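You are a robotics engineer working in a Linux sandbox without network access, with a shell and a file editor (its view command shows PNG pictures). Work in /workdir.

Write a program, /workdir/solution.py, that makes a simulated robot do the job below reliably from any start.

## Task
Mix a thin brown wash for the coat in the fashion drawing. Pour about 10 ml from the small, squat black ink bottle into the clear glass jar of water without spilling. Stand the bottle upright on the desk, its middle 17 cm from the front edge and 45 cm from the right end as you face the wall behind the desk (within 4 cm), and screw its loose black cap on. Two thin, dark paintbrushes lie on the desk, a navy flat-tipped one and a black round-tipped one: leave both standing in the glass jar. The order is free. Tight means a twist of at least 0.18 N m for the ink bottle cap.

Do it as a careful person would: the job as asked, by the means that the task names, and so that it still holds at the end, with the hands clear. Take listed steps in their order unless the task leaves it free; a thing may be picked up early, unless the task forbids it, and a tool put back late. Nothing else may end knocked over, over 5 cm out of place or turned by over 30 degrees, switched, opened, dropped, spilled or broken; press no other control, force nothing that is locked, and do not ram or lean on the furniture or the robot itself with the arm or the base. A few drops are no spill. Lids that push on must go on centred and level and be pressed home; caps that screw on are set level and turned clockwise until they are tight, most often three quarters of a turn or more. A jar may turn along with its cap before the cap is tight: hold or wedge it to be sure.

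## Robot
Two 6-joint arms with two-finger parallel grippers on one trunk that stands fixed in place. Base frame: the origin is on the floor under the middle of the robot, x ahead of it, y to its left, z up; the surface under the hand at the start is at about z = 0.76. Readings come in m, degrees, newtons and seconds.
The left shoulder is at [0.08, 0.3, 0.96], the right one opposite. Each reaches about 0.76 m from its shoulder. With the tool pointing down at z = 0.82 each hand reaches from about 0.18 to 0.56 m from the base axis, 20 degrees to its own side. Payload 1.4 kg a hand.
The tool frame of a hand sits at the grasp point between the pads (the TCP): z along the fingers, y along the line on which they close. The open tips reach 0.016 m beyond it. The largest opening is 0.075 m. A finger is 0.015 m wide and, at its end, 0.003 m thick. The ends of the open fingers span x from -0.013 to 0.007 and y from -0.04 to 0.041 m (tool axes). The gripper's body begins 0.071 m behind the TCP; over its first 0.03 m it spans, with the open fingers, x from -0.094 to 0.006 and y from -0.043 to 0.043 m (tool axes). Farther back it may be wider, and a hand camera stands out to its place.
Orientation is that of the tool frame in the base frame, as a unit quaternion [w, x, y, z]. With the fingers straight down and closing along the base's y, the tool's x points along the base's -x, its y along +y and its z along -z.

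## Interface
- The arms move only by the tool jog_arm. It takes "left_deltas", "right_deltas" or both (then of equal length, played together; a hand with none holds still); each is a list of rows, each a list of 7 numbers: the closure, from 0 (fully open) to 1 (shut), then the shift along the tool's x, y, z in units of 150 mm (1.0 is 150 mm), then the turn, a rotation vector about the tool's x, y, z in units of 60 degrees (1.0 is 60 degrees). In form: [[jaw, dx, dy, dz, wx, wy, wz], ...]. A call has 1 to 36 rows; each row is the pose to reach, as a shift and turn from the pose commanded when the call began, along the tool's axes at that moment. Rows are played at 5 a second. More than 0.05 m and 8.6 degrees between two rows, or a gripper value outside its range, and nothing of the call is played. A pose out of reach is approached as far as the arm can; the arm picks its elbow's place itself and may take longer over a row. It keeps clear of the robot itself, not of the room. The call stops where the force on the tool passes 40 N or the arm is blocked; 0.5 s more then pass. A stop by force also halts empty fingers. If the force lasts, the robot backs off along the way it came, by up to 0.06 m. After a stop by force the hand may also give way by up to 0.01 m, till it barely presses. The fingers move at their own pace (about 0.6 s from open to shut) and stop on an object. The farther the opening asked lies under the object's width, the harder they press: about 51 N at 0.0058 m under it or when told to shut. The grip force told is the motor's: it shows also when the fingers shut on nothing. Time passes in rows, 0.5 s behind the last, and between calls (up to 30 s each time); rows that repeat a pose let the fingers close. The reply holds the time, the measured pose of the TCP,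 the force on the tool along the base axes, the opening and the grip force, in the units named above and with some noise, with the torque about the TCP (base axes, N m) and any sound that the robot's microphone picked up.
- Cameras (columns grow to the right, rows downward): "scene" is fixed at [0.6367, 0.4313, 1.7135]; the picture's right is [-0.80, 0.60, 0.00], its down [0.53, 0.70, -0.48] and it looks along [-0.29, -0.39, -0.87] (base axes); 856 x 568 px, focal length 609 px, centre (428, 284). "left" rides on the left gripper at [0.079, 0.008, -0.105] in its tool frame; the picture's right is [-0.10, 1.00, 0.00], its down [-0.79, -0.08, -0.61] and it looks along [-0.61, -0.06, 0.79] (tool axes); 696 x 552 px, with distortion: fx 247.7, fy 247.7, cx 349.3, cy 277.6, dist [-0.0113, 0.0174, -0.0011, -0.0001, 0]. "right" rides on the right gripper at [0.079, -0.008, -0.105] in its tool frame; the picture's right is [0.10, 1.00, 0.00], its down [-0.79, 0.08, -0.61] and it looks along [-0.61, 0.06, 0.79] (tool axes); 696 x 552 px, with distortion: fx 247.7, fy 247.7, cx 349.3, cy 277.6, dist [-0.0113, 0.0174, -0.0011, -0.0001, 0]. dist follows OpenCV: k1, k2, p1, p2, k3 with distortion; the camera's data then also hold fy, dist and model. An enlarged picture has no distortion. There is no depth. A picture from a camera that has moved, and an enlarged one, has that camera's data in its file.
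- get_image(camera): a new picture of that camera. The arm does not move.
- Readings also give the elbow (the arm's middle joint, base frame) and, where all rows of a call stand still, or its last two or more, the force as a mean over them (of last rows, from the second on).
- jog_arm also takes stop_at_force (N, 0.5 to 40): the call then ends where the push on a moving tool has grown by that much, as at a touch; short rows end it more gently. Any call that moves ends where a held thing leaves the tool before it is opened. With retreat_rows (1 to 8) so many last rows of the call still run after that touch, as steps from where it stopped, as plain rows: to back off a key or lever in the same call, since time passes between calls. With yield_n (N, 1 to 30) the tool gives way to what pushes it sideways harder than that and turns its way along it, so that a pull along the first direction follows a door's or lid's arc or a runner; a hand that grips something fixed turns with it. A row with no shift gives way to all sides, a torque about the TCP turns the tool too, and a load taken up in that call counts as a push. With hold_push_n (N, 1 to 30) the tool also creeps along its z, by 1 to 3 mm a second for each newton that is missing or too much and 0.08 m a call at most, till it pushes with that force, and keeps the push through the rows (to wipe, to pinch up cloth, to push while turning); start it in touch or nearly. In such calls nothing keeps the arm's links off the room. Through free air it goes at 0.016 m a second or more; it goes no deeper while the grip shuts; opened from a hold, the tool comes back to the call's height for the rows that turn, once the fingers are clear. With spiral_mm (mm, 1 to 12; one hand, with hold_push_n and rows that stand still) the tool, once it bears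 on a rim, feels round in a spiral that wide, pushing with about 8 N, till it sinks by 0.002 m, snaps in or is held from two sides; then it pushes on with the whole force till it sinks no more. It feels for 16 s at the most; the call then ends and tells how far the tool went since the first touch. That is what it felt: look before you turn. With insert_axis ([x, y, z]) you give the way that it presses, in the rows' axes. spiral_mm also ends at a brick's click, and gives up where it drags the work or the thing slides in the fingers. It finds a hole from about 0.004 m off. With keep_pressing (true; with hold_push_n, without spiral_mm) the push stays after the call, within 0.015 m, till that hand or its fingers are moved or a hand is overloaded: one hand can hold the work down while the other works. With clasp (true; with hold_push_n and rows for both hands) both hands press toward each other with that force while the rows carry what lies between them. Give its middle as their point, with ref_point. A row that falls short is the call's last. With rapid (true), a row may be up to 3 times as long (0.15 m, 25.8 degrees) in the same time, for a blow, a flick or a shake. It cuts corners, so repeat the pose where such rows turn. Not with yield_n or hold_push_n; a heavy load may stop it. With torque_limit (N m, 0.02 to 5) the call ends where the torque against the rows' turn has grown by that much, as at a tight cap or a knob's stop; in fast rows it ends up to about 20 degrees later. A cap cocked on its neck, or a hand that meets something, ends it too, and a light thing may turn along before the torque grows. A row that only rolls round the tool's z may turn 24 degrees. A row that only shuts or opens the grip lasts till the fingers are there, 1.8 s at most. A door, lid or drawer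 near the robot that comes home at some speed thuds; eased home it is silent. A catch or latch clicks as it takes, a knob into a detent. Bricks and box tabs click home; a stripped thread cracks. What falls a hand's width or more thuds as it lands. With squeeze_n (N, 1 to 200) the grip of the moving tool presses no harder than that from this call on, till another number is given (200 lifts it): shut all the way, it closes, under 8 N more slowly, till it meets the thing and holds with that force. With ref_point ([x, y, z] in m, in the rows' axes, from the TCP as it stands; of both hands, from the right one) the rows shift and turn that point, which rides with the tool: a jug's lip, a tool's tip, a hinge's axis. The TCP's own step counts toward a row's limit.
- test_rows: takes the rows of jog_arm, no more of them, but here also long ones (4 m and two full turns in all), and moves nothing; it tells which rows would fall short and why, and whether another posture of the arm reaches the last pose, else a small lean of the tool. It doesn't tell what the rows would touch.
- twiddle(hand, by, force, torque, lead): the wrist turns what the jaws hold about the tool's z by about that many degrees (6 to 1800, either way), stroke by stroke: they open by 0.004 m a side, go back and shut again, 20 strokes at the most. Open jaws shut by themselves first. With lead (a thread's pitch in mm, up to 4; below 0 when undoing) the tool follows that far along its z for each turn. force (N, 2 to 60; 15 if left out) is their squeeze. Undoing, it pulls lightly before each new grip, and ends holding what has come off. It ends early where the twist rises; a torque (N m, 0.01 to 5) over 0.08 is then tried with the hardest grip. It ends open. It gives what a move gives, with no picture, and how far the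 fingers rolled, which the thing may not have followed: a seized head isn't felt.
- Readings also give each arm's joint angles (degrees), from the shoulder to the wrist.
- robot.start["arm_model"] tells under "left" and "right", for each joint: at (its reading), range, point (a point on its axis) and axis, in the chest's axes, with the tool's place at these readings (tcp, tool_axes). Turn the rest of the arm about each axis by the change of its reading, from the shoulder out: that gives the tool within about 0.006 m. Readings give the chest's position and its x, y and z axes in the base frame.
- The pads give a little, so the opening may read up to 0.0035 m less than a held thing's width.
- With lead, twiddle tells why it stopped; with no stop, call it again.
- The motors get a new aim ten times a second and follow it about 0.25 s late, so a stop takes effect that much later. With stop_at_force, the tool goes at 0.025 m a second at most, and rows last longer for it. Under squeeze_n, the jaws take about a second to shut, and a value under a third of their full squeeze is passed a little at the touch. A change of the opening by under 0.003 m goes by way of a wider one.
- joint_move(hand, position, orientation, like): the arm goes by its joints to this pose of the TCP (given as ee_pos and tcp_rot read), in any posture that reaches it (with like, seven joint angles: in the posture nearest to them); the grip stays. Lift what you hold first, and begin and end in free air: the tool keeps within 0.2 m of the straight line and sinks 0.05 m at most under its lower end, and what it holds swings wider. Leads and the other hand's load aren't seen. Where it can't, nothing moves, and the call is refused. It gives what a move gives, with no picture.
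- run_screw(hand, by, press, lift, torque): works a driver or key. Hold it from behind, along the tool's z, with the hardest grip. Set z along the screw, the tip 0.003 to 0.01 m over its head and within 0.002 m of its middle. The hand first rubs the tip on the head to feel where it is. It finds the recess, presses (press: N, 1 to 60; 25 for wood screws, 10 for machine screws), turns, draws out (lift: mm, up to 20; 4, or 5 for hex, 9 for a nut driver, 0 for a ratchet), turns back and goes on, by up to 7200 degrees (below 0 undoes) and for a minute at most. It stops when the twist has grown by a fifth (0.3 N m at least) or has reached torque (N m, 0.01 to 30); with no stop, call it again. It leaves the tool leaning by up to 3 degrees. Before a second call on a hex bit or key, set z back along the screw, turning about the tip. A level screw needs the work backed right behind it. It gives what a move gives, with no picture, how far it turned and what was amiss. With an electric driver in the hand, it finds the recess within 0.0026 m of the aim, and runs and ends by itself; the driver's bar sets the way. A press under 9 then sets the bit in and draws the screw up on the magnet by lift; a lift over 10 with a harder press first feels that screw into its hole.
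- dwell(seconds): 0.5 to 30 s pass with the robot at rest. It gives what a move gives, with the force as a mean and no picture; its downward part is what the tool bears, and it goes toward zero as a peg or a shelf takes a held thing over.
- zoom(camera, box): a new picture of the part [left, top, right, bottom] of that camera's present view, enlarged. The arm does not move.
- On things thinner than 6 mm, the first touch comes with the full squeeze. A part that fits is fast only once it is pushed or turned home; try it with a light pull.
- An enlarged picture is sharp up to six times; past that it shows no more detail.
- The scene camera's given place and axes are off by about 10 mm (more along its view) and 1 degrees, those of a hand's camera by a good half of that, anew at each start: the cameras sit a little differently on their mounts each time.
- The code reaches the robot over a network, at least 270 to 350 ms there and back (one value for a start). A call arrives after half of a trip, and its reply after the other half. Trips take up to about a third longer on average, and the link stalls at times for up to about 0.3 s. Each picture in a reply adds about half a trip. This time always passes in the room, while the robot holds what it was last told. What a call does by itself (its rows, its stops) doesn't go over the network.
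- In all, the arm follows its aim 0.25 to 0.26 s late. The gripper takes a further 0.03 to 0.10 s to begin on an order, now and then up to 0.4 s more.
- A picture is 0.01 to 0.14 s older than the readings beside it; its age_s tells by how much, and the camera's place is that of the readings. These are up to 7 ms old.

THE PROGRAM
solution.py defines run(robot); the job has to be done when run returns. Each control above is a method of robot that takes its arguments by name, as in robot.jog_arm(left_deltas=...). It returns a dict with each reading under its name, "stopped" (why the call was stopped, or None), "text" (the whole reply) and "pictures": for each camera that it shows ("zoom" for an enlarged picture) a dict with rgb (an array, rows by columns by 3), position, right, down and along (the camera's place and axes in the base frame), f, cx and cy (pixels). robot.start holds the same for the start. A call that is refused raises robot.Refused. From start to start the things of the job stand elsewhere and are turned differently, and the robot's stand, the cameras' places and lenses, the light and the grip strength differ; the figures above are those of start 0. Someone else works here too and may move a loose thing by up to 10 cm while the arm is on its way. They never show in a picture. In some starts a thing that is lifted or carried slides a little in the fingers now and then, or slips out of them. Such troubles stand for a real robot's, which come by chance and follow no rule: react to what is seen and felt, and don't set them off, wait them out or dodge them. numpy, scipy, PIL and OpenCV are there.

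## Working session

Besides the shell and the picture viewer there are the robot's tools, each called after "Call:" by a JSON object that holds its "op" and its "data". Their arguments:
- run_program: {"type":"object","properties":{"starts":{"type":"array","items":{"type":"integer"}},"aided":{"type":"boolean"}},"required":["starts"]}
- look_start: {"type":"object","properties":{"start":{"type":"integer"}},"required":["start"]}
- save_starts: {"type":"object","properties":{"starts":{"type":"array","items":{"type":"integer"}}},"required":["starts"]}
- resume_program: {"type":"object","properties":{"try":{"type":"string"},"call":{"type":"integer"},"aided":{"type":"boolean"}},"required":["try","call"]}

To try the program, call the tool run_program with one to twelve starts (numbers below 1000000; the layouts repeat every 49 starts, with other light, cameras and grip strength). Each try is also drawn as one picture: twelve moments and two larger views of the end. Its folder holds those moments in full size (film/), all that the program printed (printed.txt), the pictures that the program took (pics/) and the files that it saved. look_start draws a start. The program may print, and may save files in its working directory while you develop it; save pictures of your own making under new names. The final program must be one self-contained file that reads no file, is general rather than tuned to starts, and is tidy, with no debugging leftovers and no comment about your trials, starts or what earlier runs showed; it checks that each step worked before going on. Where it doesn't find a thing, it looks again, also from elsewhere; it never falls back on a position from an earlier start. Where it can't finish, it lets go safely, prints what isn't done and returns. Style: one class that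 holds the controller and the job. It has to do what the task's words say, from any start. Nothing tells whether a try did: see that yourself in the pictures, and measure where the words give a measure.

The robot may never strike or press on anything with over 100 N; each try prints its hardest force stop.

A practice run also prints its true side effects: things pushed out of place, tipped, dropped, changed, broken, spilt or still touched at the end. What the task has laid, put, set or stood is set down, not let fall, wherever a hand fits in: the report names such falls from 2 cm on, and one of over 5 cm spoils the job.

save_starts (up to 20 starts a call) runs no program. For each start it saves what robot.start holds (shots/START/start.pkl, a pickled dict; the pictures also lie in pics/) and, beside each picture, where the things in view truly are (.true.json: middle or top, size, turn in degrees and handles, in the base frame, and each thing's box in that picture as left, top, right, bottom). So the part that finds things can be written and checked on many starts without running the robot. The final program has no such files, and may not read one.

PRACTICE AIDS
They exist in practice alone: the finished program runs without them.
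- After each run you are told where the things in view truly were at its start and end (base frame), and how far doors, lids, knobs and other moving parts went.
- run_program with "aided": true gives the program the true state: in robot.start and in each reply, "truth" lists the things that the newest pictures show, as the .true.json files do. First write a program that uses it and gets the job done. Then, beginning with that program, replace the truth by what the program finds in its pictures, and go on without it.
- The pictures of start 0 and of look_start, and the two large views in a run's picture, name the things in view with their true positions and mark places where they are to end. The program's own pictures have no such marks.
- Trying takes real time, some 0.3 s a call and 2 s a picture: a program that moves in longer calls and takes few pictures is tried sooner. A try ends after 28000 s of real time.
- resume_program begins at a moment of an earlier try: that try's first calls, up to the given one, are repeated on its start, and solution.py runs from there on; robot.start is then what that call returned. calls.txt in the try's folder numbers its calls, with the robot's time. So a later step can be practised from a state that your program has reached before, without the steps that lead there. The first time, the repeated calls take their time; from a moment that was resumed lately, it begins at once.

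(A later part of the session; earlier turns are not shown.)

View /workdir/runs/037_start1043/film.png

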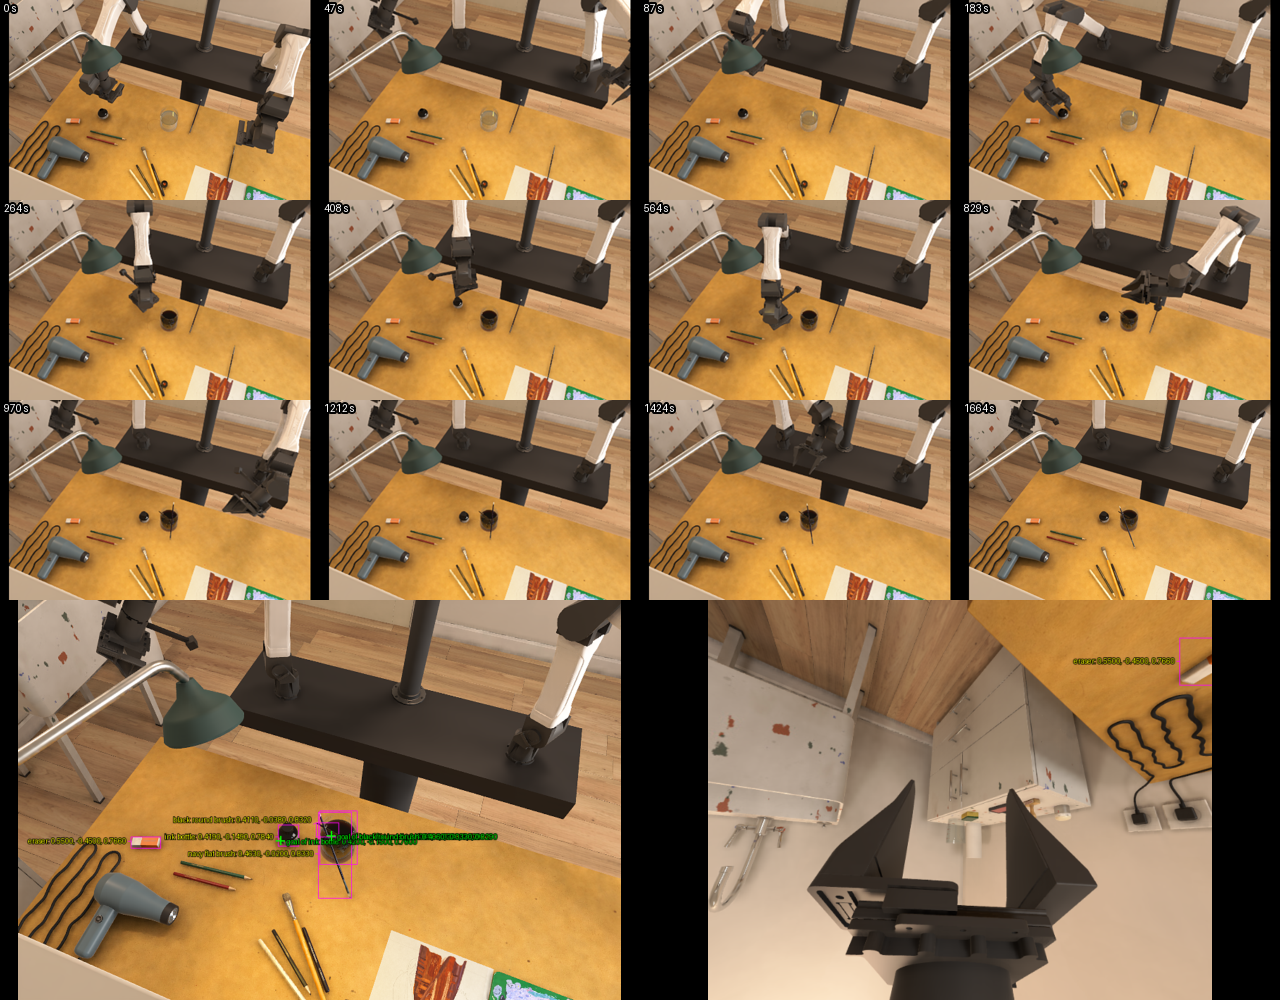

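```bash
cd /workdir && cat src/60_survey.py | sed -n '95,229p'; ls runs/037_start1043/pics | tail -150 | tr '\n' ' '; sed -n '385,426p' runs/037_start1043/calls.txt | cut -c1-200
```

```text
            model = self.true_chain(hand, q, errors, slack)[-1] @ mount
            seen = carry(np.array([fix.T for fix in fixes]))
            off = np.c_[turn_of(seen[:, :3, :3] @ inv(model)[:, :3, :3]), (seen - model)[:, :3, 3] * 1000]
            misfit.append((off / np.hypot([fix.spread for fix in fixes], (0.08,) * 3 + (0.35,) * 3)).ravel())
        if hand in self.tips:
            tips = apply(inv(mount), FINGER_TIPS)
            misfit.append((tips / tips[:, 2:] - self.tips[hand])[:, :2].ravel() / 0.003)
        return np.concatenate(misfit)

    def fit_arms(self):
        for hand in SIDE:
            self.errors[hand] = least_squares(lambda errors: self.arm_misfit(hand, errors), self.errors[hand],
                                              loss='soft_l1', f_scale=2, x_scale=ERROR_SPREAD, max_nfev=8).x

    def calibrate(self):
        """Finds the scene camera's true pose and the errors of both arms from the fixes."""
        seen = [(fix.points - self.scene[:3, 3]) @ self.scene[:3, :3] for fix in self.fixes]

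        def refit(tilt):
            scene = nudged(self.scene, np.r_[tilt, 0, 0, 0, 0])
            return scene, [fit_camera(fix.T, fix.directions, hit(scene, s)) for fix, s in zip(self.fixes, seen)]

        tilt = least_squares(lambda t: np.concatenate([fit[1] for fit in refit(t - 1)[1]] + [(t - 1) * 0.3]),
                             np.ones(2), loss='soft_l1', f_scale=0.4, diff_step=0.02, max_nfev=8).x - 1
        self.scene, fits = refit(tilt)
        for fix, fit in zip(self.fixes, fits):
            fix.T = fit[0]
        centre = on_desk(self.scene[:3, 3])

        def carried(x, T):
            R = rot(EZ, x[2])
            return pose(R @ T[..., :3, :3],
                        centre + (1 + x[3] / 1000) * (T[..., :3, 3] - centre) @ R.T + np.r_[x[:2], 0] / 1000)

        def misfit(x):
            return np.concatenate([x[:4] / (12, 12, 1.2, 20)] + [self.arm_misfit(hand, errors, lambda T: carried(x, T))
                                                                 for hand, errors in zip(SIDE, np.split(x[4:], 2))])

        x = least_squares(misfit, np.r_[np.zeros(4), ERROR_MEAN, ERROR_MEAN], max_nfev=15).x
        x = least_squares(misfit, x, loss='soft_l1', f_scale=2, max_nfev=15).x
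        self.errors = dict(zip(SIDE, np.split(x[4:], 2)))
        self.scene = carried(x, self.scene)
        for fix in self.fixes:
            fix.T = carried(x, fix.T)

    def park(self, hand):
        """Draws an arm back to its own side, out of the cameras' way."""
        postures = np.array([(SIDE[hand] * 58, *bends, 0, 0.0) for bends in ((-5, 112, 38), (-20, 135, 25))])
        parked = postures[np.argmax(np.minimum(self.room(hand, postures, OPEN, ('other',), False), 0))]
        if np.abs(self.joints(hand) - parked).max() > 3:
            self.jaw[hand] = self.jaw[hand] if self.held[hand] else OPEN
            self.travel(hand, parked)

    def park_both(self, first):
        """Draws both arms back; the second goes first if it is in the way."""
        try:
            self.park(first)
        except RuntimeError:
            self.park(OTHER[first])
            self.park(first)
        self.park(OTHER[first])

    def survey_postures(self, hand, count):
        """Varied postures from which a hand's camera sees much of the desk's grain."""
        n = 2500
        place = np.c_[self.random.uniform((0.22, -0.6), (0.68, 0.6), (n, 2)), self.random.uniform(0.92, 1.0, n)]
        heading = heading_of(place - shoulder(hand)) + self.random.uniform(-90, 90, n)
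        R = leaning(heading, self.random.uniform(0, 60, n)) @ rot(EZ, self.random.uniform(-180, 180, n))
        q = self.solve(hand, pose(R, place))
        q = q[(joint_room(q) > 6) & (q[:, 2] > 48) & (q[:, 2] < 140) & (q[:, 1] > -30)]
        q = q[self.room(hand, q) > 0.03]
        known = ndimage.uniform_filter((self.reference != 0).astype(np.float32), 31)
        through = np.c_[np.stack(grid(np.linspace(-1.1, 1.1, 9), np.linspace(-1.0, -0.15, 5)), -1), np.ones(45)]
        share = []
        for T in self.true_chain(hand, q)[-1] @ self.mount(hand):
            points = hit(T, through)
            near = ((through @ T[:3, :3].T)[:, 2] < 0) & (np.linalg.norm(points - T[:3, 3], axis=1) < 0.5)
            share.append(np.mean(near * sample(known, cells(self.plan, points))))
        share = np.array(share)
        if not len(q):
            return []
        q = q[share >= min(0.45, np.sort(share)[::-1][:40][-1])]
        scale = np.array([18, 18, 25, 25, 18, 55])
        chosen = [np.argmin(np.linalg.norm((q - np.median(q, 0)) / scale, axis=1))]
        while len(chosen) < min(count, len(q)):
            chosen.append(np.argmax(cdist(q / scale, q[chosen] / scale).min(1)))
        left, order = list(q[chosen]), [self.joints(hand)]
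        while left:
            order.append(left.pop(int(np.argmin([np.abs(p - order[-1]).max() for p in left]))))
        return order[1:]

    def tour(self, hand, count, rough=False):
        """Pictures of a hand's camera from all over the desk."""
        views = []
        for q in self.survey_postures(hand, count):
            path = self.route(hand, q)
            if path is not None and not self.follow(hand, path):
                self.call('dwell', seconds=0.5)
                views.append(self.look(hand, rough=rough))
        return views

    def survey(self):
        """Finds the desk, calibrates the cameras and the arms, and gives the pictures taken."""
        first, self.fixes = make_view(self.lenses['scene']), []
        self.desk = find_desk([first])[0]
        for hand in SIDE:
            self.anchor(hand)
            self.slide(hand, shifted(self.tcp(hand), 0.035 * EZ), speed=0.6)
            self.park(hand)
        whole = make_view(self.call('get_image', camera='scene')['pictures']['scene'], self.scene)
        self.desk = find_desk([first, whole])[0]
        tiles = self.scene_tiles()
        self.draw_reference(tiles)
        views = []
        for hand in SIDE:
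            for count in (7, 6):
                views += [view for view in self.tour(hand, count, rough=True) if view.fix]
                if sum(view.hand == hand for view in views) >= 5:
                    break
            else:
                raise RuntimeError(f'the {hand} camera does not recognise the desk')
            self.tips[hand] = finger_tips([view for view in views if view.hand == hand], hand)
            self.park(hand)
        self.calibrate()
        self.draw_reference(tiles)
        whole.T = self.scene
        for view in views:
            view.T = view.fix.T
        views = tiles + views
        self.desk, complete = find_desk([whole] + views)
        for hand in ('right', 'left'):
            if not complete:
                self.desk, complete = find_desk([whole] + views + self.tour(hand, 8))
                self.park(hand)
        return views
553_right.json 553_right.png 556_right.json 556_right.png 559_right.json 559_right.png 562_right.json 562_right.png 565_right.json 565_right.png 570_zoom.json 570_zoom.png 571_zoom.json 571_zoom.png 572_zoom.json 572_zoom.png 573_zoom.json 573_zoom.png 574_zoom.json 574_zoom.png 575_zoom.json 575_zoom.png 578_left.json 578_left.png 581_left.json 581_left.png 584_left.json 584_left.png 587_left.json 587_left.png 590_left.json 590_left.png 594_right.json 594_right.png 597_right.json 597_right.png 601_right.json 601_right.png 604_right.json 604_right.png 607_right.json 607_right.png 611_right.json 611_right.png 614_right.json 614_right.png 616_zoom.json 616_zoom.png 617_zoom.json 617_zoom.png 618_zoom.json 618_zoom.png 619_zoom.json 619_zoom.png 620_zoom.json 620_zoom.png 621_zoom.json 621_zoom.png 622_zoom.json 622_zoom.png 625_left.json 625_left.png 629_left.json 629_left.png 632_left.json 632_left.png 635_left.json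 635_left.png 639_left.json 639_left.png 643_right.json 643_right.png 646_right.json 646_right.png 649_right.json 649_right.png 652_right.json 652_right.png 656_right.json 656_right.png 661_zoom.json 661_zoom.png 662_zoom.json 662_zoom.png 663_zoom.json 663_zoom.png 664_zoom.json 664_zoom.png 665_zoom.json 665_zoom.png 666_zoom.json 666_zoom.png 669_left.json 669_left.png 672_left.json 672_left.png 675_left.json 675_left.png 678_left.json 678_left.png 681_left.json 681_left.png 685_right.json 685_right.png 689_right.json 689_right.png 692_right.json 692_right.png 696_right.json 696_right.png 699_right.json 699_right.png 703_right.json 703_right.png 706_right.json 706_right.png 708_zoom.json 708_zoom.png 709_zoom.json 709_zoom.png 710_zoom.json 710_zoom.png 711_zoom.json 711_zoom.png 712_zoom.json 712_zoom.png 713_zoom.json 713_zoom.png 714_zoom.json 714_zoom.png 718_left.json 718_left.png 721_left.json 721_left.png 724_left.json 724_left.png 727_left.json 727_left.png 731_left.json 731_left.png 736_right.json 736_right.png 739_right.json 739_right.png 742_right.json 742_right.png 745_right.json 745_right.png 748_right.json 748_right.png 385 866.8 s jog_arm
386 867.1 s get_image
387 868.4 s zoom
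388 870.8 s jog_arm
389 872.3 s jog_arm
390 873.4 s jog_arm
391 874.5 s jog_arm
392 875.9 s jog_arm
393 878.7 s jog_arm
394 880.2 s jog_arm
395 882.3 s jog_arm
396 887.7 s jog_arm
397 892.8 s jog_arm
398 893.1 s zoom
399 897.9 s jog_arm
400 899.3 s dwell
401 899.6 s get_image
402 900.8 s zoom
403 905.5 s jog_arm
404 909.7 s jog_arm
405 911.1 s dwell
406 911.4 s get_image
407 912.8 s zoom
408 917.1 s jog_arm
409 917.4 s zoom
410 921.2 s jog_arm
411 922.3 s jog_arm
412 922.6 s zoom
413 924.8 s jog_arm
414 928.3 s jog_arm
415 934.1 s jog_arm
416 939.2 s jog_arm
417 944.8 s jog_arm
418 946.2 s dwell
419 946.5 s get_image
420 950.0 s jog_arm
421 951.4 s dwell
422 951.7 s get_image
423 959.5 s jog_arm
424 959.9 s zoom
425 961.5 s joint_move
426 962.5 s joint_move
```

```bash
cd /workdir && for s in 1065 1069 1037; do echo == $s; grep -vE "^  |Traceback|DUMP" runs/037_start$s/printed.txt | sed -n '/stand_brush navy/,/Trouble/p' | cut -c1-220 | head -24; grep -m1 stock runs/037_start$s/printed.txt | head -1;  grep -m2 "stock {" runs/037_start$s/printed.txt; done; cat src/70_handle.py
```

```text
== 1065
[294 647s] > stand_brush navy brush
[294 647s] > pick right navy brush
[295 647s] jar [None] [-1.7 -2.2 -0. ] [([-2.0, -2.0], 0.63)] steep [0.83] shown [1.0] 
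[299 659s] close right navy brush  sup 0.81 [ 0.   1.8 -0.1] [ 0.2 -0.  -0. ] at [0.417 0.024 0.762] tilt 90.0 
[307 670s] UNSETTLED right 2.0 [-1.5 -1.3 -0.2] q [52.5 41.7 93.7 45.7  0.6 52. ] lead [ 0.1 -0.5  0.4 -0.  -0.2 -0.2] F [3.3, 3.6, -0.6] time_s: 669.7
[313 677s] press 2.5 [-0.4, 0.5, 0.6] M [0.04, 0.06, -0.03] z 16.2
[314 679s] shut right 0.0 34.7 tip z 0.0
[315 681s] hold right navy brush 0.017 0.2 lean 1 F [1.6, 1.6, 0.9]
RuntimeError: the right hand has missed the navy brush
Trouble: the right hand has missed the navy brush.
[319 692s] > stand_brush navy brush
[319 692s] > look_around
[357 782s] jar [None, None, None, None] [ 0. -0. -0.] [([0.0, -0.0], 0.72)] steep [0.83, 0.83, 0.83] shown [0.21, 1.0, 0.0] 
[357 782s] stock {'jar': [0.482, -0.084, 0.76], 'bottle': [0.42, -0.195, 0.76], 'navy brush': [0.434, -0.032, 0.762]} level 0.8225 cap z None
[357 782s] > observe right
[360 800s] > observe right
[366 820s] standing navy brush False False
[366 820s] > pick left navy brush
[367 820s] jar [None] [-1.7 -2.2 -0. ] [([-2.0, -2.0], 0.64)] steep [0.83] shown [1.0] 
[371 833s] close left navy brush  sup 0.61 [-0.  -0.6  0. ] [-0. -0.  0.] at [ 0.434 -0.032  0.762] tilt 90.0 
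[380 846s] press 2.5 [0.2, 0.9, 0.1] M [-0.01, 0.0, 0.0] z 16.2
[381 849s] shut left 0.0034 34.4 tip z 0.1
[381 849s] hold left navy brush 0.0034 34.4 lean 1 F [0.2, -0.6, 0.1]
[382 850s] press 0 [-1.2, 3.4, 0.7] M [-0.01, 0.04, -0.04] z 2.2
[60 133s] stock {'jar': [0.482, -0.084, 0.76], 'bottle': [0.444, -0.272, 0.76], 'cap': [0.663, -0.004, 0.76], 'black brush': [0.4, 0.222, 0.762], 'navy brush': [0.416, 0.022, 0.762]} level 0.8225 cap z 1.0
[60 133s] stock {'jar': [0.482, -0.084, 0.76], 'bottle': [0.444, -0.272, 0.76], 'cap': [0.663, -0.004, 0.76], 'black brush': [0.4, 0.222, 0.762], 'navy brush': [0.416, 0.022, 0.762]} level 0.8225 cap z 1.0
[357 782s] stock {'jar': [0.482, -0.084, 0.76], 'bottle': [0.42, -0.195, 0.76], 'navy brush': [0.434, -0.032, 0.762]} level 0.8225 cap z None
== 1069
[349 731s] > stand_brush navy brush
[349 731s] > pick left navy brush
[350 731s] jar [None] [-2.  -1.3  0. ] [([-2.0, -1.0], 0.34)] steep [0.87] shown [1.0] 
[353 741s] close left navy brush  sup 0.84 [-0.  -0.5  0.1] [-0.1 -0.   0. ] at [0.459 0.071 0.762] tilt 90.0 
[366 758s] press 2.5 [-2.1, 1.4, -0.2] M [-0.04, -0.02, 0.04] z 17.7
[367 761s] shut left 0.0008 0.1 tip z 2.2
[368 763s] hold left navy brush 0.0168 0.1 lean 0 F [-0.5, -0.5, -1.4]
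RuntimeError: the left hand has missed the navy brush
Trouble: the left hand has missed the navy brush.
[372 773s] > stand_brush navy brush
[372 773s] > look_around
[411 870s] jar [None, None, None, None] [ 0.1 -0.  -0. ] [([0.0, -0.0], 0.69)] steep [0.87, 0.87, 0.87] shown [0.0, 1.0, 1.0] 
[411 870s] stock {'jar': [0.52, 0.053, 0.76], 'bottle': [0.464, -0.148, 0.76], 'navy brush': [0.443, 0.072, 0.762]} level 0.8227 cap z None
[411 870s] > observe left
[414 888s] > observe left
[419 900s] standing navy brush False False
[419 900s] > pick left navy brush
[420 900s] jar [None] [-2.2 -1.2  0. ] [([-2.0, -1.0], 0.43)] steep [0.87] shown [1.0] 
[423 910s] close left navy brush  sup 0.86 [-0.  -0.4 -0.1] [-0.1 -0.   0. ] at [0.443 0.072 0.762] tilt 90.0 
[434 925s] press 2.5 [-3.2, 2.1, 2.8] M [0.0, -0.05, 0.08] z 14.3
[435 928s] shut left 0.0028 31.6 tip z -1.6
[435 928s] hold left navy brush 0.0028 31.6 lean 1 F [-0.1, 0.2, 0.6]
[436 929s] press 0 [-0.5, 2.0, 0.4] M [0.0, 0.01, -0.02] z 2.7
[439 938s] > observe right
[60 132s] stock {'jar': [0.519, 0.053, 0.76], 'bottle': [0.532, -0.287, 0.76], 'cap': [0.707, 0.046, 0.76], 'black brush': [0.442, 0.271, 0.762], 'navy brush': [0.46, 0.072, 0.762]} level 0.8227 cap z 1.0
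[60 132s] stock {'jar': [0.519, 0.053, 0.76], 'bottle': [0.532, -0.287, 0.76], 'cap': [0.707, 0.046, 0.76], 'black brush': [0.442, 0.271, 0.762], 'navy brush': [0.46, 0.072, 0.762]} level 0.8227 cap z 1.0
[411 870s] stock {'jar': [0.52, 0.053, 0.76], 'bottle': [0.464, -0.148, 0.76], 'navy brush': [0.443, 0.072, 0.762]} level 0.8227 cap z None
== 1037
[367 842s] > stand_brush navy brush
[367 842s] > pick left navy brush
[368 842s] jar [None] [-1.8 -1.9  0. ] [([-2.0, -2.0], 0.46)] steep [0.86] shown [1.0] 
[371 852s] close left navy brush  sup 0.74 [-0.  -0.6  0. ] [-0.3 -0.  -0. ] at [0.472 0.022 0.762] tilt 90.0 
[380 866s] press 2.5 [0.2, 2.5, -0.1] M [-0.05, -0.01, -0.03] z 16.0
[381 869s] shut left 0.0 39.3 tip z 0.4
[382 871s] hold left navy brush 0.0169 0.0 lean 9 F [-1.0, 1.1, -0.4]
RuntimeError: the left hand has missed the navy brush
Trouble: the left hand has missed the navy brush.
[386 882s] > stand_brush navy brush
[386 882s] > look_around
[425 970s] jar [None, None, None, None] [0.  0.1 0. ] [([0.0, 0.0], 0.72)] steep [0.86, 0.86, 0.86] shown [0.0, 1.0, 0.17] 
[425 970s] stock {'jar': [0.494, 0.088, 0.76], 'bottle': [0.474, -0.194, 0.76], 'navy brush': [0.533, -0.025, 0.762]} level 0.8226 cap z None
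[425 970s] > observe left
[428 989s] > observe left
[433 1002s] standing navy brush False False
[433 1002s] > pick left navy brush
[434 1002s] jar [None] [-1.8 -2.1  0. ] [([-2.0, -2.0], 0.45)] steep [0.86] shown [1.0] 
[438 1014s] close left navy brush  sup 0.83 [-0.  -0.4 -0.1] [-0.2 -0.  -0. ] at [ 0.534 -0.026  0.762] tilt 90.0 
[451 1033s] UNSETTLED left 1.7 [ 1.5 -0.3 -0.7] q [-47.8  44.4  88.3  33.5 -13.1 -43.9] lead [-0.2  0.6 -0.3  0.  -0.  -0.2] F [1.7, -2.5, -0.2] time_s: 1033.2
[452 1035s] press 2.5 [-2.1, 3.2, 3.1] M [-0.04, -0.04, -0.03] z 16.8
[453 1038s] shut left 0.0031 33.5 tip z 1.7
[453 1038s] hold left navy brush 0.0031 33.5 lean 19 F [-1.0, 1.5, 2.2]
[454 1039s] press 0 [1.0, -0.4, 0.8] M [0.04, 0.0, 0.02] z 2.9
[58 132s] stock {'jar': [0.494, 0.088, 0.76], 'bottle': [0.514, -0.288, 0.76], 'cap': [0.72, -0.004, 0.76], 'black brush': [0.456, 0.222, 0.762], 'navy brush': [0.473, 0.022, 0.762]} level 0.8226 cap z 1.0
[58 132s] stock {'jar': [0.494, 0.088, 0.76], 'bottle': [0.514, -0.288, 0.76], 'cap': [0.72, -0.004, 0.76], 'black brush': [0.456, 0.222, 0.762], 'navy brush': [0.473, 0.022, 0.762]} level 0.8226 cap z 1.0
[425 970s] stock {'jar': [0.494, 0.088, 0.76], 'bottle': [0.474, -0.194, 0.76], 'navy brush': [0.533, -0.025, 0.762]} level 0.8226 cap z None

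    # ------------------------------------------------------------ keeping track of the things

    def note(self, name, T):
        """Records where a thing stands or lies; None takes it off the desk."""
        self.where.pop(name, None)
        self.posts.pop(name, None)
        if T is not None:
            self.where[name] = T
            if name in POSTS:
                self.posts[name] = (T[:3, 3], *POSTS[name])
        for brush, stand in self.standing.items() if name == 'jar' and T is not None else ():
            for k, point in enumerate(apply(T @ stand, np.linspace(0.12, BRUSHES[brush][3], 5)[:, None] * EZ)):
                self.posts[brush, k] = (point, 0.007, point[2])

    def place(self, name):
        """Where a thing is; the desk is searched again if that is not known."""
        if name not in self.where:
            self.look_around()
        if name not in self.where:
            raise RuntimeError(f'the {name} is not to be seen')
        return self.where[name][:3, 3]

    def shape(self, name):
        if name in BRUSHES:
            return rod(*BRUSHES[name][1:3])
        return CAP if name == 'cap' else CAPPED if 'cap on' in self.done else BOTTLE

    def find_water(self, views, near=None):
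        """The middle of the water's surface in the jar, near a place or anywhere."""
        plan = search_plan(self.desk, 0.002, near)
        water = find_inky_water(views, plan, self.level) if self.pours else None
        return find_clear_water(views, plan, self.level, near) if water is None else water

    def note_water(self, water):
        self.level = self.level or water[2]
        self.water = on_desk(water, self.level - DESK)
        self.note('jar', pose(p=on_desk(water)))

    def take_stock(self, views):
        """Finds the things that the job still needs, and maps the clutter around them."""
        self.where.clear()
        for near in [None] if self.water is None else [self.water, None]:
            water = self.find_water(views, near)
            if water is not None:
                self.note_water(water)
                break
        hiding = [(self.place('jar'), JAR_RADIUS + 0.003, self.level + 0.003)] if 'jar' in self.where else []
        bottle = find_bottle(views, search_plan(self.desk, 0.002), self.shape('bottle'), hiding)
        if bottle is not None:
            self.note('bottle', pose(p=bottle))
            hiding.append(self.posts['bottle'])
        if 'cap on' not in self.done:
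            self.note('cap', find_cap(views, search_plan(self.desk, 0.001), hiding))
        lying_about = [name for name in BRUSHES if f'{name} in the jar' not in self.done]
        for name, T in find_brushes(views, search_plan(self.desk, 0.001, depth=0.44), lying_about, hiding).items():
            self.note(name, T)
        bare, known = from_above(views, self.plan, 0.004, ('desk',), hiding)
        x, y = (self.plan.points @ axis - self.desk[:3, 3] @ axis for axis in self.desk[:3, :2].T)
        clutter = ndimage.binary_opening((bare < 0.5) & known)
        for centre, radius, _ in self.posts.values():
            clutter &= np.linalg.norm(self.plan.points - centre, axis=-1) > 1.2 * radius
        self.gaps = ndimage.distance_transform_edt(~clutter & (x > 0) & (y > 0)).astype(np.float32) * self.plan.step
        self.floor = LOW_FLOOR

    def look_around(self):
        """Searches the desk with all three cameras."""
        self.park_both('right')
        self.floor = HIGH_FLOOR
        views = self.scene_tiles()
        for hand in SIDE:
            views += self.tour(hand, 5)
            self.park(hand)
        self.take_stock(views)

    def observe(self, hand, points, taken, facing=EZ):
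        """A free hand's picture of points, past the other arm, from another side than those taken and about facing
        the plane with a given normal; None if the hand gets no view of them."""
        n, point = 30000, points.mean(0)
        R = leaning(self.random.uniform(-180, 180, n), self.random.uniform(-20, 80, n))
        sight = unit(np.c_[self.random.normal(0, 1, (n, 2)), -np.ones(n)])
        far = 0.2 + 0.4 * self.random.random(n) ** 2
        poses = pose(R, point - far[:, None] * sight - R @ self.mount(hand)[:3, 3])
        seen = apply(inv(poses @ self.mount(hand)), point)
        centred = (np.abs(seen[:, 0]) < 0.7 * seen[:, 2]) & (np.abs(seen[:, 1] / seen[:, 2] + 0.45) < 0.25)
        poses, sight, far = poses[centred], sight[centred], far[centred]
        score = self.ease(hand, poses[:, None], least=0.03)
        centres, radii = self.screen(OTHER[hand])
        for k in np.nonzero(score > -9)[0]:
            ways, offsets = unit(point - far[k] * sight[k] - points), centres - points[:, None]
            along = np.maximum((offsets * ways[:, None]).sum(-1, keepdims=True), 0)
            score[k] += 8 * min((np.linalg.norm(offsets - along * ways[:, None], axis=-1) > radii).all(1).mean(), 0.85)
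        score += 4 * np.minimum(np.abs(sight @ facing), 0.8) - 8 * np.maximum(far, 0.28)
        for view in taken:
            score += 3 * np.minimum(np.linalg.norm(sight - unit(point - view.T[:3, 3]), axis=1), 0.6)
        if score.max() < -50:
            return None
        self.travel(hand, poses[np.argmax(score)])
        self.call('dwell', seconds=0.5)
        return self.look(hand)

    def pictures(self, helper, points, facing=EZ):
        """Ever more enlarged pictures that show points, not edge-on: the scene camera's, then a free hand's."""
        middle, taken, views = points.mean(0), [], []
        for camera in ('scene', helper, helper):
            if camera == 'scene' or self.observe(helper, points, taken, facing):
                view = self.zoom(camera, around(middle, 0.14), 140)
                self.park(helper)
                taken += filter(None, [view])
                if view and shown(view, points).mean() > 0.7 and abs(unit(view.T[:3, 3] - middle) @ facing) > 0.33:
                    views.append(view)
                    yield views

    def jar_pictures(self, helper):
        return self.pictures(helper, on_desk(self.place('jar'), self.level - DESK) + WATER_EDGE)

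    def unmoved(self, water, tolerance):
        return water is not None and np.linalg.norm((water - self.water)[:2]) < tolerance

    def jar_seen(self, helper):
        """Whether the jar shows where it stood, under a hand that is at work over it."""
        return any(self.unmoved(self.find_water(views, self.water), 0.01) for views in self.jar_pictures(helper))

    def jar_in_place(self, helper):
        """Looks whether the jar still stands where it did; if it has been moved, its new place is noted."""
        views = []
        for views in self.jar_pictures(helper):
            water = self.find_water(views, self.water)
            if self.unmoved(water, 0.007):
                return True
            if water is not None and len(views) > 1:
                self.note_water(water)
                return False
        if views:
            raise RuntimeError('the jar is not where it was')
        return True

    def close_up(self, hand, name, T, spread, reach=0.006):
        """A thing's pose as a hand's camera shows it enlarged; None if it is not about there."""
        balls = COVERS[name]
        corners = np.concatenate([around(apply(T, along * EZ), radius + 0.015) for along, radius in balls])
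        view = self.zoom(hand, corners, 116)
        if view is None:
            return None
        T, support = fit_shape([view], T, self.shape(name), spread, reach, least=0.25)
        return T if support > 0.35 else None

    def recheck(self, hand, name):
        """Measures a thing on the desk anew from close by."""
        before = self.where[name]
        T = self.close_up(hand, name, before, (3, 0, 0, 0, 4, 1) if name in BRUSHES else (0, 0, 0, 5, 5, 1.5))
        if T is None or np.linalg.norm((T - before)[:3, 3]) > 0.012:
            raise RuntimeError(f'the {name} is not where it was')
        self.note(name, T)

    # ------------------------------------------------------------ choosing poses

    def ease(self, hand, poses, opening=None, ignore=(), least=0.002, **options):
        """How comfortably an arm takes every pose of each row, up to 2; far below zero where it cannot."""
        q = self.solve(hand, poses)
        joints = joint_room(q).min(1)
        room, good = np.full(len(q), -1.0), joints > 2
        if good.any():
            each = self.room(hand, q[good].reshape(-1, 6), opening, ignore, **options)
            room[good] = each.reshape(good.sum(), -1).min(1)
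        return np.where(room > least, np.minimum(joints / 15, 1) + np.minimum(room / (least + 0.023), 1), -99)

    def gap(self, points, ignore=()):
        """The free room on the desk around points."""
        gap = sample(self.gaps, cells(self.plan, points))
        for name, (centre, radius, _) in self.posts.items():
            if name not in ignore:
                gap = np.minimum(gap, np.linalg.norm((points - centre)[..., :2], axis=-1) - radius)
        return gap

    def grasps(self, name, leans, rolls=(0,)):
        """Tool poses for taking a thing off the desk, from all sides; for a brush also rolled about it."""
        place, T = self.place(name), self.where[name]
        if name in BRUSHES:
            back, lean, roll, along = grid((0, 180), leans, rolls, np.linspace(0.05, BRUSHES[name][2] - 0.014, 7))
            R = rot(T[:3, 2], roll) @ leaning(heading_of(T[:3, 2]) + back, lean)
            return pinches(on_desk(apply(T, along[:, None] * EZ), 0.002), R)
        R = leaning(*grid(np.arange(-180, 180, 5), leans))
        return pinches(on_desk(place, 0.003), R) if name == 'cap' else pose(R, on_desk(place, 0.018) - R @ PAD)

    def best_grasp(self, hand, name, poses):
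        """The score of the best grasp, and that grasp; fingers that would come down on clutter count against it."""
        opening = WIDTHS[name] + CLEARANCE
        points = apply(poses, finger_points(opening))
        low = points[..., 2] < DESK + 0.011
        crowded = (low * np.clip(1 - self.gap(points, [name]) / 0.003, 0, 1)).sum(1) / np.maximum(low.sum(1), 1)
        score = self.ease(hand, np.stack([poses, hover(poses)], 1), opening, ('desk', 'other', name))
        score -= 6 * np.abs(poses[:, 2, 1]) if name in BRUSHES else 4 * crowded
        elbow = np.nan_to_num(self.solve(hand, poses)[:, 2])
        score -= np.maximum(45 - elbow, 0) / 4               # a straight elbow has no reach to spare
        return score.max(), poses[np.argmax(score)]

    def best_stand(self, hand, held, spots, bonus):
        """The score of the best way to put a thing down, and the tool's pose for it. The bonus rates each spot
        with the thing turned by each of the headings; other free spots are second best, the nearer the better."""
        others = self.free_spots(held.name)
        bonus = np.concatenate([np.broadcast_to(b.reshape(len(b), -1), (len(b), len(HEADINGS))).ravel()
                                for b in (bonus - bonus.max(), -5 - 8 * cdist(others, spots).min(1))])
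        poses = placings(np.r_[spots, others]) @ held.rest @ inv(held.T)
        gap = self.gap(apply(poses @ held.T, COVERS[held.name][:, :1] * EZ), [held.name]) - COVERS[held.name][:, 1]
        rough = np.where(gap.min(1) > 0.002, np.minimum(joint_room(self.solve(hand, poses)) / 15, 1) + bonus, -99)
        rough[joint_room(self.solve(hand, hover(poses))) < 2] = -99
        best = np.argsort(-rough)[:400]
        score = self.ease(hand, np.stack([poses[best], hover(poses[best])], 1), WIDTHS[held.name] + 0.02,
                          ('desk', 'other', held.name), loaded=False)
        score += np.where(rough[best] > -50, bonus[best] + np.minimum(gap[best].min(1) / 0.02, 1), -99)
        return score.max(), poses[best[np.argmax(score)]]

    def free_spots(self, name):
        """Spots on the desk with room for a thing, on a grid through the bottle's goal."""
        local = GOAL + np.stack(grid(np.arange(-5, 12), np.arange(-20, 40), [0]), -1) * 0.02
        spots = apply(self.desk, local)
        reach = cdist(spots[:, :2], [shoulder(hand)[:2] for hand in SIDE]).min(1)
        return spots[(self.gap(spots, [name]) > 0.035) & (reach < 0.6)]

    def sweeps(self, hand, spots):
        """For a hand that turns a cap over each spot: the heading to begin at, and how far it can turn from there."""
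        headings = heading_of(spots - shoulder(hand))[:, None] + np.arange(105, -106, -15)
        poses = pose(leaning(headings, 0 * headings), spots[:, None] + 0.058 * EZ).reshape(-1, 4, 4)
        free = self.ease(hand, np.stack([poses, shifted(poses, 0.09 * EZ)], 1), 0.045, ('bottle', 'cap', 'other'),
                         0.012, loaded=False).reshape(headings.shape) > 0
        runs = free.astype(int)
        for k in range(runs.shape[1] - 2, -1, -1):
            runs[:, k] *= 1 + runs[:, k + 1]
        return headings[np.arange(len(spots)), runs.argmax(1)], 15.0 * (runs.max(1) - 1)

    def working_spots(self, hand, name):
        """Spots where a hand can work on a thing from above, and how good they are."""
        spots = self.free_spots(name)
        reach = np.linalg.norm((spots - shoulder(hand))[:, :2], axis=1)
        spots, reach = spots[reach < 0.5], reach[reach < 0.5]
        bonus = self.sweeps(hand, spots)[1] / 70 - 5 * np.abs(reach - 0.37) if len(spots) else reach
        for other in {'bottle', 'cap'} & set(self.where) - {name}:
            bonus += 10 * np.minimum(np.linalg.norm(spots - self.place(other), axis=1) - 0.16, 0)
        return spots[bonus > 1], bonus[bonus > 1]

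    # ------------------------------------------------------------ taking and leaving

    @staticmethod
    def grasped(name, T, tool, rest=None):
        """The record of a thing in the hand: its pose in the tool frame, and how it would rest at the origin."""
        held = between_pads(inv(tool) @ T)
        if rest is None:
            x = unit(np.cross(tool[:3, 1], T[:3, 2]))
            rest = pose(np.c_[x, np.cross(T[:3, 2], x), T[:3, 2]], T[2, 3] * EZ)
        return SimpleNamespace(name=name, T=held, reached=WIDTHS[name], rest=rest)

    def shut(self, hand, name, width):
        """Shuts the fingers on a thing of a known width."""
        reached = self.grip(hand, 0, SQUEEZES[name], 7)
        if not max(width - 0.005, 0.0008) < reached < width + 0.003:
            self.grip(hand, min(width + 0.012, OPEN))
            raise RuntimeError(f'the {hand} hand has missed the {name}')

    def hold(self, hand, name, T, rest=None):
        """Takes hold of a thing at T; rest is its pose on the desk, if it is not lying there now."""
        self.shut(hand, name, WIDTHS[name])
        self.held[hand] = self.grasped(name, T, self.tcp(hand), rest)
        self.held[hand].reached = self.opening(hand)

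    def holding(self, hand):
        """Whether a hand still has what it took."""
        if self.held[hand] and self.opening(hand) < max(0.4 * self.held[hand].reached, self.held[hand].reached - 0.008):
            self.held[hand] = None
        return self.held[hand] is not None

    def check_hold(self, hand):
        name = self.held[hand].name
        if not self.holding(hand):
            raise RuntimeError(f'the {name} has slipped out of the {hand} hand')

    def measure_held(self, hand):
        """Sees how far the bottle or the cap has slid between the fingers; tells whether it showed."""
        self.check_hold(hand)
        held = self.held[hand]
        if held.name in BRUSHES:
            return False
        T = self.close_up(hand, held.name, self.tcp(hand) @ held.T, (0.3, 0.3, 0, 4, 0.5, 4), 0.008)
        if T is not None:
            held.T = pose(held.T[:3, :3], apply(inv(self.tcp(hand)), T[:3, 3]))
        return T is not None

    def approach(self, hand, name, grasp, opening, wait=None):
        """Brings a hand near a thing on the desk and looks again; gives the grasp as the thing then lies."""
        relative, wait = inv(self.where[name]) @ grasp, hover(grasp) if wait is None else wait
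        self.jaw[hand] = opening
        self.travel(hand, wait)
        self.settle(hand, wait, 0.003)
        self.look(hand)
        self.recheck(hand, name)
        return self.where[name] @ relative

    def close_in(self, hand, name, grasp, opening):
        """Brings the open fingers to either side of a thing on the desk."""
        relative = inv(self.where[name]) @ grasp
        self.shift(hand, shifted(self.approach(hand, name, grasp, opening), 0.004 * EZ), tolerance=0.0012)
        if name not in BRUSHES:
            self.recheck(hand, name)
        self.shift(hand, self.where[name] @ relative, 0.15, tolerance=0.0008, point=TIP * EZ)

    def pick(self, hand, name, grasp):
        """Takes a thing off the desk; gives its pose in the tool frame as it was before the lift."""
        self.park(OTHER[hand])
        self.jar_in_place(OTHER[hand])
        self.close_in(hand, name, grasp, WIDTHS[name] + CLEARANCE)
        if name in BRUSHES:                                  # so thin that the fingers have to touch the desk
            self.bear_down(hand, 2.5)
        self.hold(hand, name, self.where[name])
        self.ease_off(hand)
        self.note(name, None)
        self.measure_held(hand)
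        seat = self.held[hand].T
        self.shift(hand, lifted(self.tcp(hand)), 0.3)
        self.check_hold(hand)
        return seat

    def put(self, hand, spots, bonus):
        """Sets what a hand holds down on the best of the spots, or near them, and draws the hand back."""
        held = self.held[hand]
        score, T = self.best_stand(hand, held, spots, bonus)
        if score < -50:
            raise RuntimeError(f'the {hand} hand finds no place for the {held.name}')
        self.travel(hand, lifted(T), level=held.name == 'bottle', speed=0.7)
        before = held.T
        self.measure_held(hand)
        T = T @ before @ inv(held.T)
        self.shift(hand, shifted(T, 0.005 * EZ), 0.3, tolerance=0.0015)
        self.shift(hand, shifted(T, -0.001 * EZ), 0.1)
        self.bear_down(hand, 4)
        self.bear_down(hand, 0.5)
        self.check_hold(hand)
        rest = self.tcp(hand) @ held.T
        self.let_go(hand)
        self.note(held.name, shifted(pose(rot(EZ, heading_of(rest[:3, 1]) - heading_of(held.rest[:3, 1]))) @ held.rest,
                                     rest[:3, 3] * (1, 1, 0)))
        self.shift(hand, hover(self.tcp(hand)))
        self.recheck(hand, held.name)

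    def carry(self, name, spots, bonus):
        """Brings a thing to the best of the spots that a hand can take it to, or nearer to them."""
        if not len(spots):
            raise RuntimeError(f'there is no free place for the {name}')
        plans = [(-99, None, None)]
        for hand, lean in product(SIDE, (0, 15, 30, 42, 49, 54)):
            score, grasp = self.best_grasp(hand, name, self.grasps(name, [lean], (0, -5, 5)))
            if score > -9:
                score += self.best_stand(hand, self.grasped(name, self.where[name], grasp), spots, bonus)[0]
                plans.append((score - lean / 100, hand, grasp))
        score, hand, grasp = max(plans, key=lambda plan: plan[0])
        if score < -50:
            raise RuntimeError(f'the {name} cannot be brought to its place')
        self.pick(hand, name, grasp)
        self.put(hand, spots, bonus)

    def bear_down(self, hand, force):
        """Changes the force with which a hand presses down; it eases off where it has got to."""
        aim = self.aim[hand] if force > self.press[hand] else self.joints(hand)
        self.send(hand, [aim] * (3 + int(abs(force - self.press[hand]) / 4)), press=force)

    def ease_off(self, hand):
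        if self.press[hand]:
            self.bear_down(hand, 0)

    def let_go(self, hand):
        self.grip(hand, WIDTHS[self.held[hand].name] + 0.02, rows=4)
        self.held[hand] = None
        self.ease_off(hand)

    def shift(self, hand, T, speed=0.4, **options):
        stopped = self.slide(hand, T, speed, **options)
        if stopped:
            raise RuntimeError(f'the {hand} hand was stopped: {stopped}')
```

```bash
cd /workdir && for s in 1043 1065 1069 1037; do echo == $s; ls runs/037_start$s/pics | grep png | tr '\n' ' ' | sed 's/.png//g'; echo; done; cat runs/037_start1043/pics/$(ls runs/037_start1043/pics | grep json | sed -n 120p) | head -30; cat dev/mont.py; sed -n '/def find_swivel/,/^def /p;/def find_standing/,/^def /p;/def find_brushes/,/^def /p' src/42_things.py
```

```text
== 1043
000_left 000_right 000_scene 009_scene 010_zoom 011_zoom 012_zoom 013_zoom 014_zoom 015_zoom 019_left 023_left 027_left 031_left 035_left 041_left 045_left 052_right 056_right 060_right 064_right 070_right 075_right 079_right 081_zoom 084_right 085_zoom 093_zoom 101_zoom 105_zoom 108_left 109_zoom 113_zoom 115_zoom 119_left 120_zoom 126_zoom 130_zoom 140_zoom 142_zoom 143_zoom 149_left 150_zoom 157_zoom 168_zoom 172_zoom 174_zoom 192_zoom 193_right 194_zoom 196_zoom 216_right 217_zoom 219_zoom 231_zoom 233_zoom 236_left 237_zoom 242_right 243_zoom 245_zoom 275_zoom 279_zoom 282_right 283_zoom 285_zoom 289_zoom 292_zoom 304_zoom 306_zoom 309_left 310_zoom 330_zoom 331_zoom 332_zoom 333_zoom 334_zoom 335_zoom 338_left 342_left 345_left 348_left 353_left 357_right 360_right 363_right 366_right 370_right 374_right 377_right 381_zoom 382_zoom 385_left 386_zoom 405_zoom 408_right 409_zoom 411_zoom 414_zoom 417_right 418_zoom 426_right 429_right 431_zoom 432_zoom 434_left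 435_zoom 447_zoom 450_right 451_zoom 455_right 456_zoom 458_zoom 462_zoom 469_right 472_right 474_zoom 477_zoom 478_zoom 479_zoom 480_zoom 481_zoom 482_zoom 486_left 489_left 492_left 495_left 498_left 502_right 506_right 509_right 512_right 515_right 521_right 524_right 526_zoom 527_zoom 528_zoom 529_zoom 530_zoom 531_zoom 532_zoom 535_left 538_left 541_left 544_left 549_left 553_right 556_right 559_right 562_right 565_right 570_zoom 571_zoom 572_zoom 573_zoom 574_zoom 575_zoom 578_left 581_left 584_left 587_left 590_left 594_right 597_right 601_right 604_right 607_right 611_right 614_right 616_zoom 617_zoom 618_zoom 619_zoom 620_zoom 621_zoom 622_zoom 625_left 629_left 632_left 635_left 639_left 643_right 646_right 649_right 652_right 656_right 661_zoom 662_zoom 663_zoom 664_zoom 665_zoom 666_zoom 669_left 672_left 675_left 678_left 681_left 685_right 689_right 692_right 696_right 699_right 703_right 706_right 708_zoom 709_zoom 710_zoom 711_zoom 712_zoom 713_zoom 714_zoom 718_left 721_left 724_left 727_left 731_left 736_right 739_right 742_right 745_right 748_right 
== 1065
000_left 000_right 000_scene 009_scene 010_zoom 011_zoom 012_zoom 013_zoom 014_zoom 015_zoom 019_left 023_left 027_left 031_left 035_left 039_left 043_left 050_right 054_right 058_right 062_right 066_right 070_right 076_right 080_zoom 084_right 085_zoom 088_zoom 094_zoom 100_zoom 102_zoom 110_zoom 113_left 114_zoom 121_zoom 124_zoom 136_zoom 138_zoom 139_zoom 143_left 144_zoom 150_zoom 155_zoom 158_zoom 161_zoom 173_zoom 174_right 175_zoom 177_zoom 196_right 197_zoom 199_zoom 213_zoom 216_zoom 220_left 221_zoom 224_right 225_zoom 230_zoom 261_zoom 264_zoom 266_right 267_zoom 272_zoom 275_zoom 278_zoom 286_zoom 289_zoom 292_left 293_zoom 311_zoom 314_right 315_zoom 317_zoom 321_zoom 324_right 325_zoom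 333_right 336_right 338_zoom 339_zoom 342_right 343_zoom 365_zoom 366_zoom 367_zoom 368_zoom 369_zoom 370_zoom 374_left 377_left 380_left 383_left 386_left 391_right 394_right 397_right 400_right 403_right 408_right 411_right 414_zoom 415_zoom 419_left 420_zoom 435_zoom 438_right 439_zoom 442_zoom 447_zoom 450_right 451_zoom 458_right 462_right 464_zoom 465_zoom 
== 1069
000_left 000_right 000_scene 009_scene 010_zoom 011_zoom 012_zoom 013_zoom 014_zoom 015_zoom 019_left 023_left 027_left 031_left 035_left 039_left 043_left 050_right 054_right 058_right 062_right 066_right 070_right 076_right 080_zoom 084_right 085_zoom 090_zoom 097_zoom 100_zoom 103_zoom 106_zoom 110_left 111_zoom 117_zoom 121_zoom 133_zoom 136_zoom 137_zoom 140_right 141_zoom 160_zoom 161_zoom 165_right 166_zoom 169_zoom 178_zoom 181_zoom 184_zoom 195_zoom 204_zoom 206_zoom 209_right 210_zoom 217_zoom 222_zoom 225_zoom 226_right 228_zoom 230_zoom 250_right 251_zoom 253_zoom 269_zoom 272_zoom 274_left 275_zoom 279_right 280_zoom 282_zoom 314_zoom 317_zoom 321_right 322_zoom 325_zoom 335_zoom 339_zoom 348_zoom 350_zoom 354_left 355_zoom 380_zoom 381_zoom 385_zoom 390_left 393_left 395_zoom 396_zoom 399_left 400_zoom 420_zoom 421_zoom 422_zoom 423_zoom 424_zoom 425_zoom 429_left 432_left 435_left 438_left 441_left 446_right 449_right 452_right 456_right 459_right 464_left 467_left 469_zoom 470_zoom 472_left 473_zoom 490_zoom 493_right 494_zoom 496_zoom 499_right 500_zoom 509_zoom 512_right 513_zoom 521_left 525_left 527_zoom 528_zoom 
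== 1037
000_left 000_right 000_scene 009_scene 010_zoom 011_zoom 012_zoom 013_zoom 014_zoom 015_zoom 019_left 023_left 027_left 031_left 035_left 039_left 043_left 048_right 052_right 056_right 060_right 064_right 068_right 072_right 076_zoom 081_left 082_zoom 088_right 089_zoom 093_zoom 097_zoom 102_zoom 119_zoom 122_zoom 125_right 126_zoom 130_left 131_zoom 134_zoom 145_zoom 150_zoom 153_right 154_zoom 158_zoom 161_zoom 164_right 165_zoom 171_zoom 175_zoom 184_zoom 186_zoom 187_zoom 190_right 191_zoom 203_zoom 204_zoom 207_right 208_zoom 211_zoom 222_zoom 225_zoom 228_zoom 241_zoom 251_zoom 253_zoom 256_right 257_zoom 259_zoom 265_zoom 268_zoom 269_right 270_zoom 272_zoom 287_right 288_zoom 290_zoom 306_zoom 308_zoom 311_left 312_zoom 315_right 316_zoom 322_zoom 346_zoom 349_zoom 351_right 352_zoom 354_zoom 361_zoom 364_zoom 373_zoom 376_zoom 379_left 380_zoom 392_zoom 393_zoom 398_zoom 401_right 402_zoom 408_left 411_left 414_zoom 415_zoom 417_left 418_zoom 434_zoom 435_zoom 436_zoom 437_zoom 438_zoom 439_zoom 443_left 446_left 449_left 452_left 455_left 459_right 463_right 466_right 469_right 472_right 478_left 481_left 483_zoom 484_zoom 487_left 488_zoom 509_zoom 512_right 513_zoom 515_zoom 518_right 519_zoom 523_zoom 526_right 528_zoom 534_left 537_left 539_zoom 540_zoom 
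{"position": [0.8957, 0.1213, 1.7015], "right": [-0.3465, 0.9381, 0.0], "down": [0.7704, 0.2845, -0.5706], "along": [-0.5352, -0.1977, -0.8212], "f": 1230.7, "cx": 63.0, "cy": 48.7, "age_s": 0.093}import sys,cv2,numpy as np
def mont(files,out,cols=2,scale=1.0,labels=None):
    ims=[]
    for i,f in enumerate(files):
        im=cv2.imread(f) if isinstance(f,str) else f
        if scale!=1: im=cv2.resize(im,None,fx=scale,fy=scale,interpolation=cv2.INTER_AREA if scale<1 else cv2.INTER_CUBIC)
        im=np.ascontiguousarray(im)
        lab=labels[i] if labels else (f[-28:] if isinstance(f,str) else str(i))
        cv2.putText(im,lab,(4,14),cv2.FONT_HERSHEY_SIMPLEX,0.45,(0,255,255),1,cv2.LINE_AA)
        ims.append(im)
    H=max(i.shape[0] for i in ims);W=max(i.shape[1] for i in ims)
    rows=(len(ims)+cols-1)//cols
    M=np.zeros((rows*H,cols*W,3),np.uint8)
    for k,im in enumerate(ims):
        r,c=divmod(k,cols); M[r*H:r*H+im.shape[0],c*W:c*W+im.shape[1]]=im
    cv2.imwrite(out,M)
if __name__=='__main__':
    mont(sys.argv[4:],sys.argv[1],int(sys.argv[2]),float(sys.argv[3]))
def find_brushes(views, plan, names, posts=()):
    """The frames of brushes on the desk, by name: thin dark rods with a paler ferrule at the bristles' end."""
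    bright, known = from_above(views, plan, BRUSH_RADIUS, ('bright',), posts)
    bright = np.where(known, np.minimum(bright, 1), 0).astype(np.float32)
    beside = cv2.morphologyEx(bright, cv2.MORPH_CLOSE, cv2.getStructuringElement(cv2.MORPH_ELLIPSE, (11, 11)))
    thin = ((bright < 0.72 * beside) & (beside > 0.65) & known & plan.allowed).astype(np.uint8)
    segments = cv2.HoughLinesP(thin, 1, np.pi / 360, 35, minLineLength=45, maxLineGap=6)
    ends = [plan.points[s[1::2], s[0::2]] for s in ([] if segments is None else segments.reshape(-1, 4))]
    lines, fits = [], {name: [(0.1, None, name)] for name in names}
    for a, b in sorted(ends, key=lambda pair: -np.linalg.norm(pair[0] - pair[1])):
        if len(lines) > 24 or any(np.all(np.abs(apply(inv(T), [a, b])[:, 1:]) < (0.005, 0.16)) for T in lines):
            continue
        half = np.linalg.norm(b - a) / 2
        line = fit_shape(views, lying((a + b) / 2, b - a), rod(-half, half), (4, 0, 0, 0, 4, 0), 0.004, least=0.2)[0]
        lines.append(line)
        for name, way in product(names, (line[:3, 2], -line[:3, 2])):
            T, gain = match_brush(views, lying(line[:3, 3] - 0.1 * way, way), name, 0.1, posts)
            if sample(plan.allowed, cells(plan, apply(T, [(0, 0, 0.02), (0, 0, 0.06)]))).all():
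                fits[name].append((gain, T, len(lines)))
    choices = [choice for choice in product(*fits.values()) if len({fit[2] for fit in choice}) == len(choice)]
    best = max(choices, key=lambda choice: sum(fit[0] for fit in choice))
    return {name: align_brush(views, T, name, 0.002) for name, (_, T, _) in zip(names, best) if T is not None}


def rod_scores(views, poses, along):
def find_standing(views, jar, name):
    """The frame of a brush that stands in the jar, leaning on the rim; it is known by how far its handle reaches."""
    azimuth, skew, tilt = grid(np.arange(0, 360, 3), np.arange(-48, 49, 4), np.arange(4, 36, 1.0))
    R = rot(EZ, azimuth + skew) @ rot(EY, tilt)
    rim = jar + (JAR_MOUTH - BRUSH_RADIUS) * rot(EZ, azimuth)[..., 0] + JAR_HEIGHT * EZ
    tips = rim - R[..., 2] * (JAR_HEIGHT - JAR_FLOOR) / R[:, 2, 2:]
    poses = pose(R, tips)[np.linalg.norm((tips - jar)[:, :2], axis=1) < WATER_RADIUS + 0.002]
    score = rod_scores(views, poses, BRUSHES[name][2] - np.linspace(0.005, 0.05, 12))
    return poses[np.argmax(score)] if score.max() > 1.2 else None


def find_swivel(views, tool, held, along):
def find_swivel(views, tool, held, along):
    """The angle by which a held brush has swivelled about the fingers' line; None if the views leave it open."""
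    angles = np.arange(-75, 75, 0.5)
    score = rod_scores(views, tool @ pivot(rot(EY, angles), TIP * EZ) @ held, along)
    fits = angles[score > max(score.max() - 0.2, 0.5)]
    return fits.mean() if len(fits) and np.ptp(fits) < 12 else None
```

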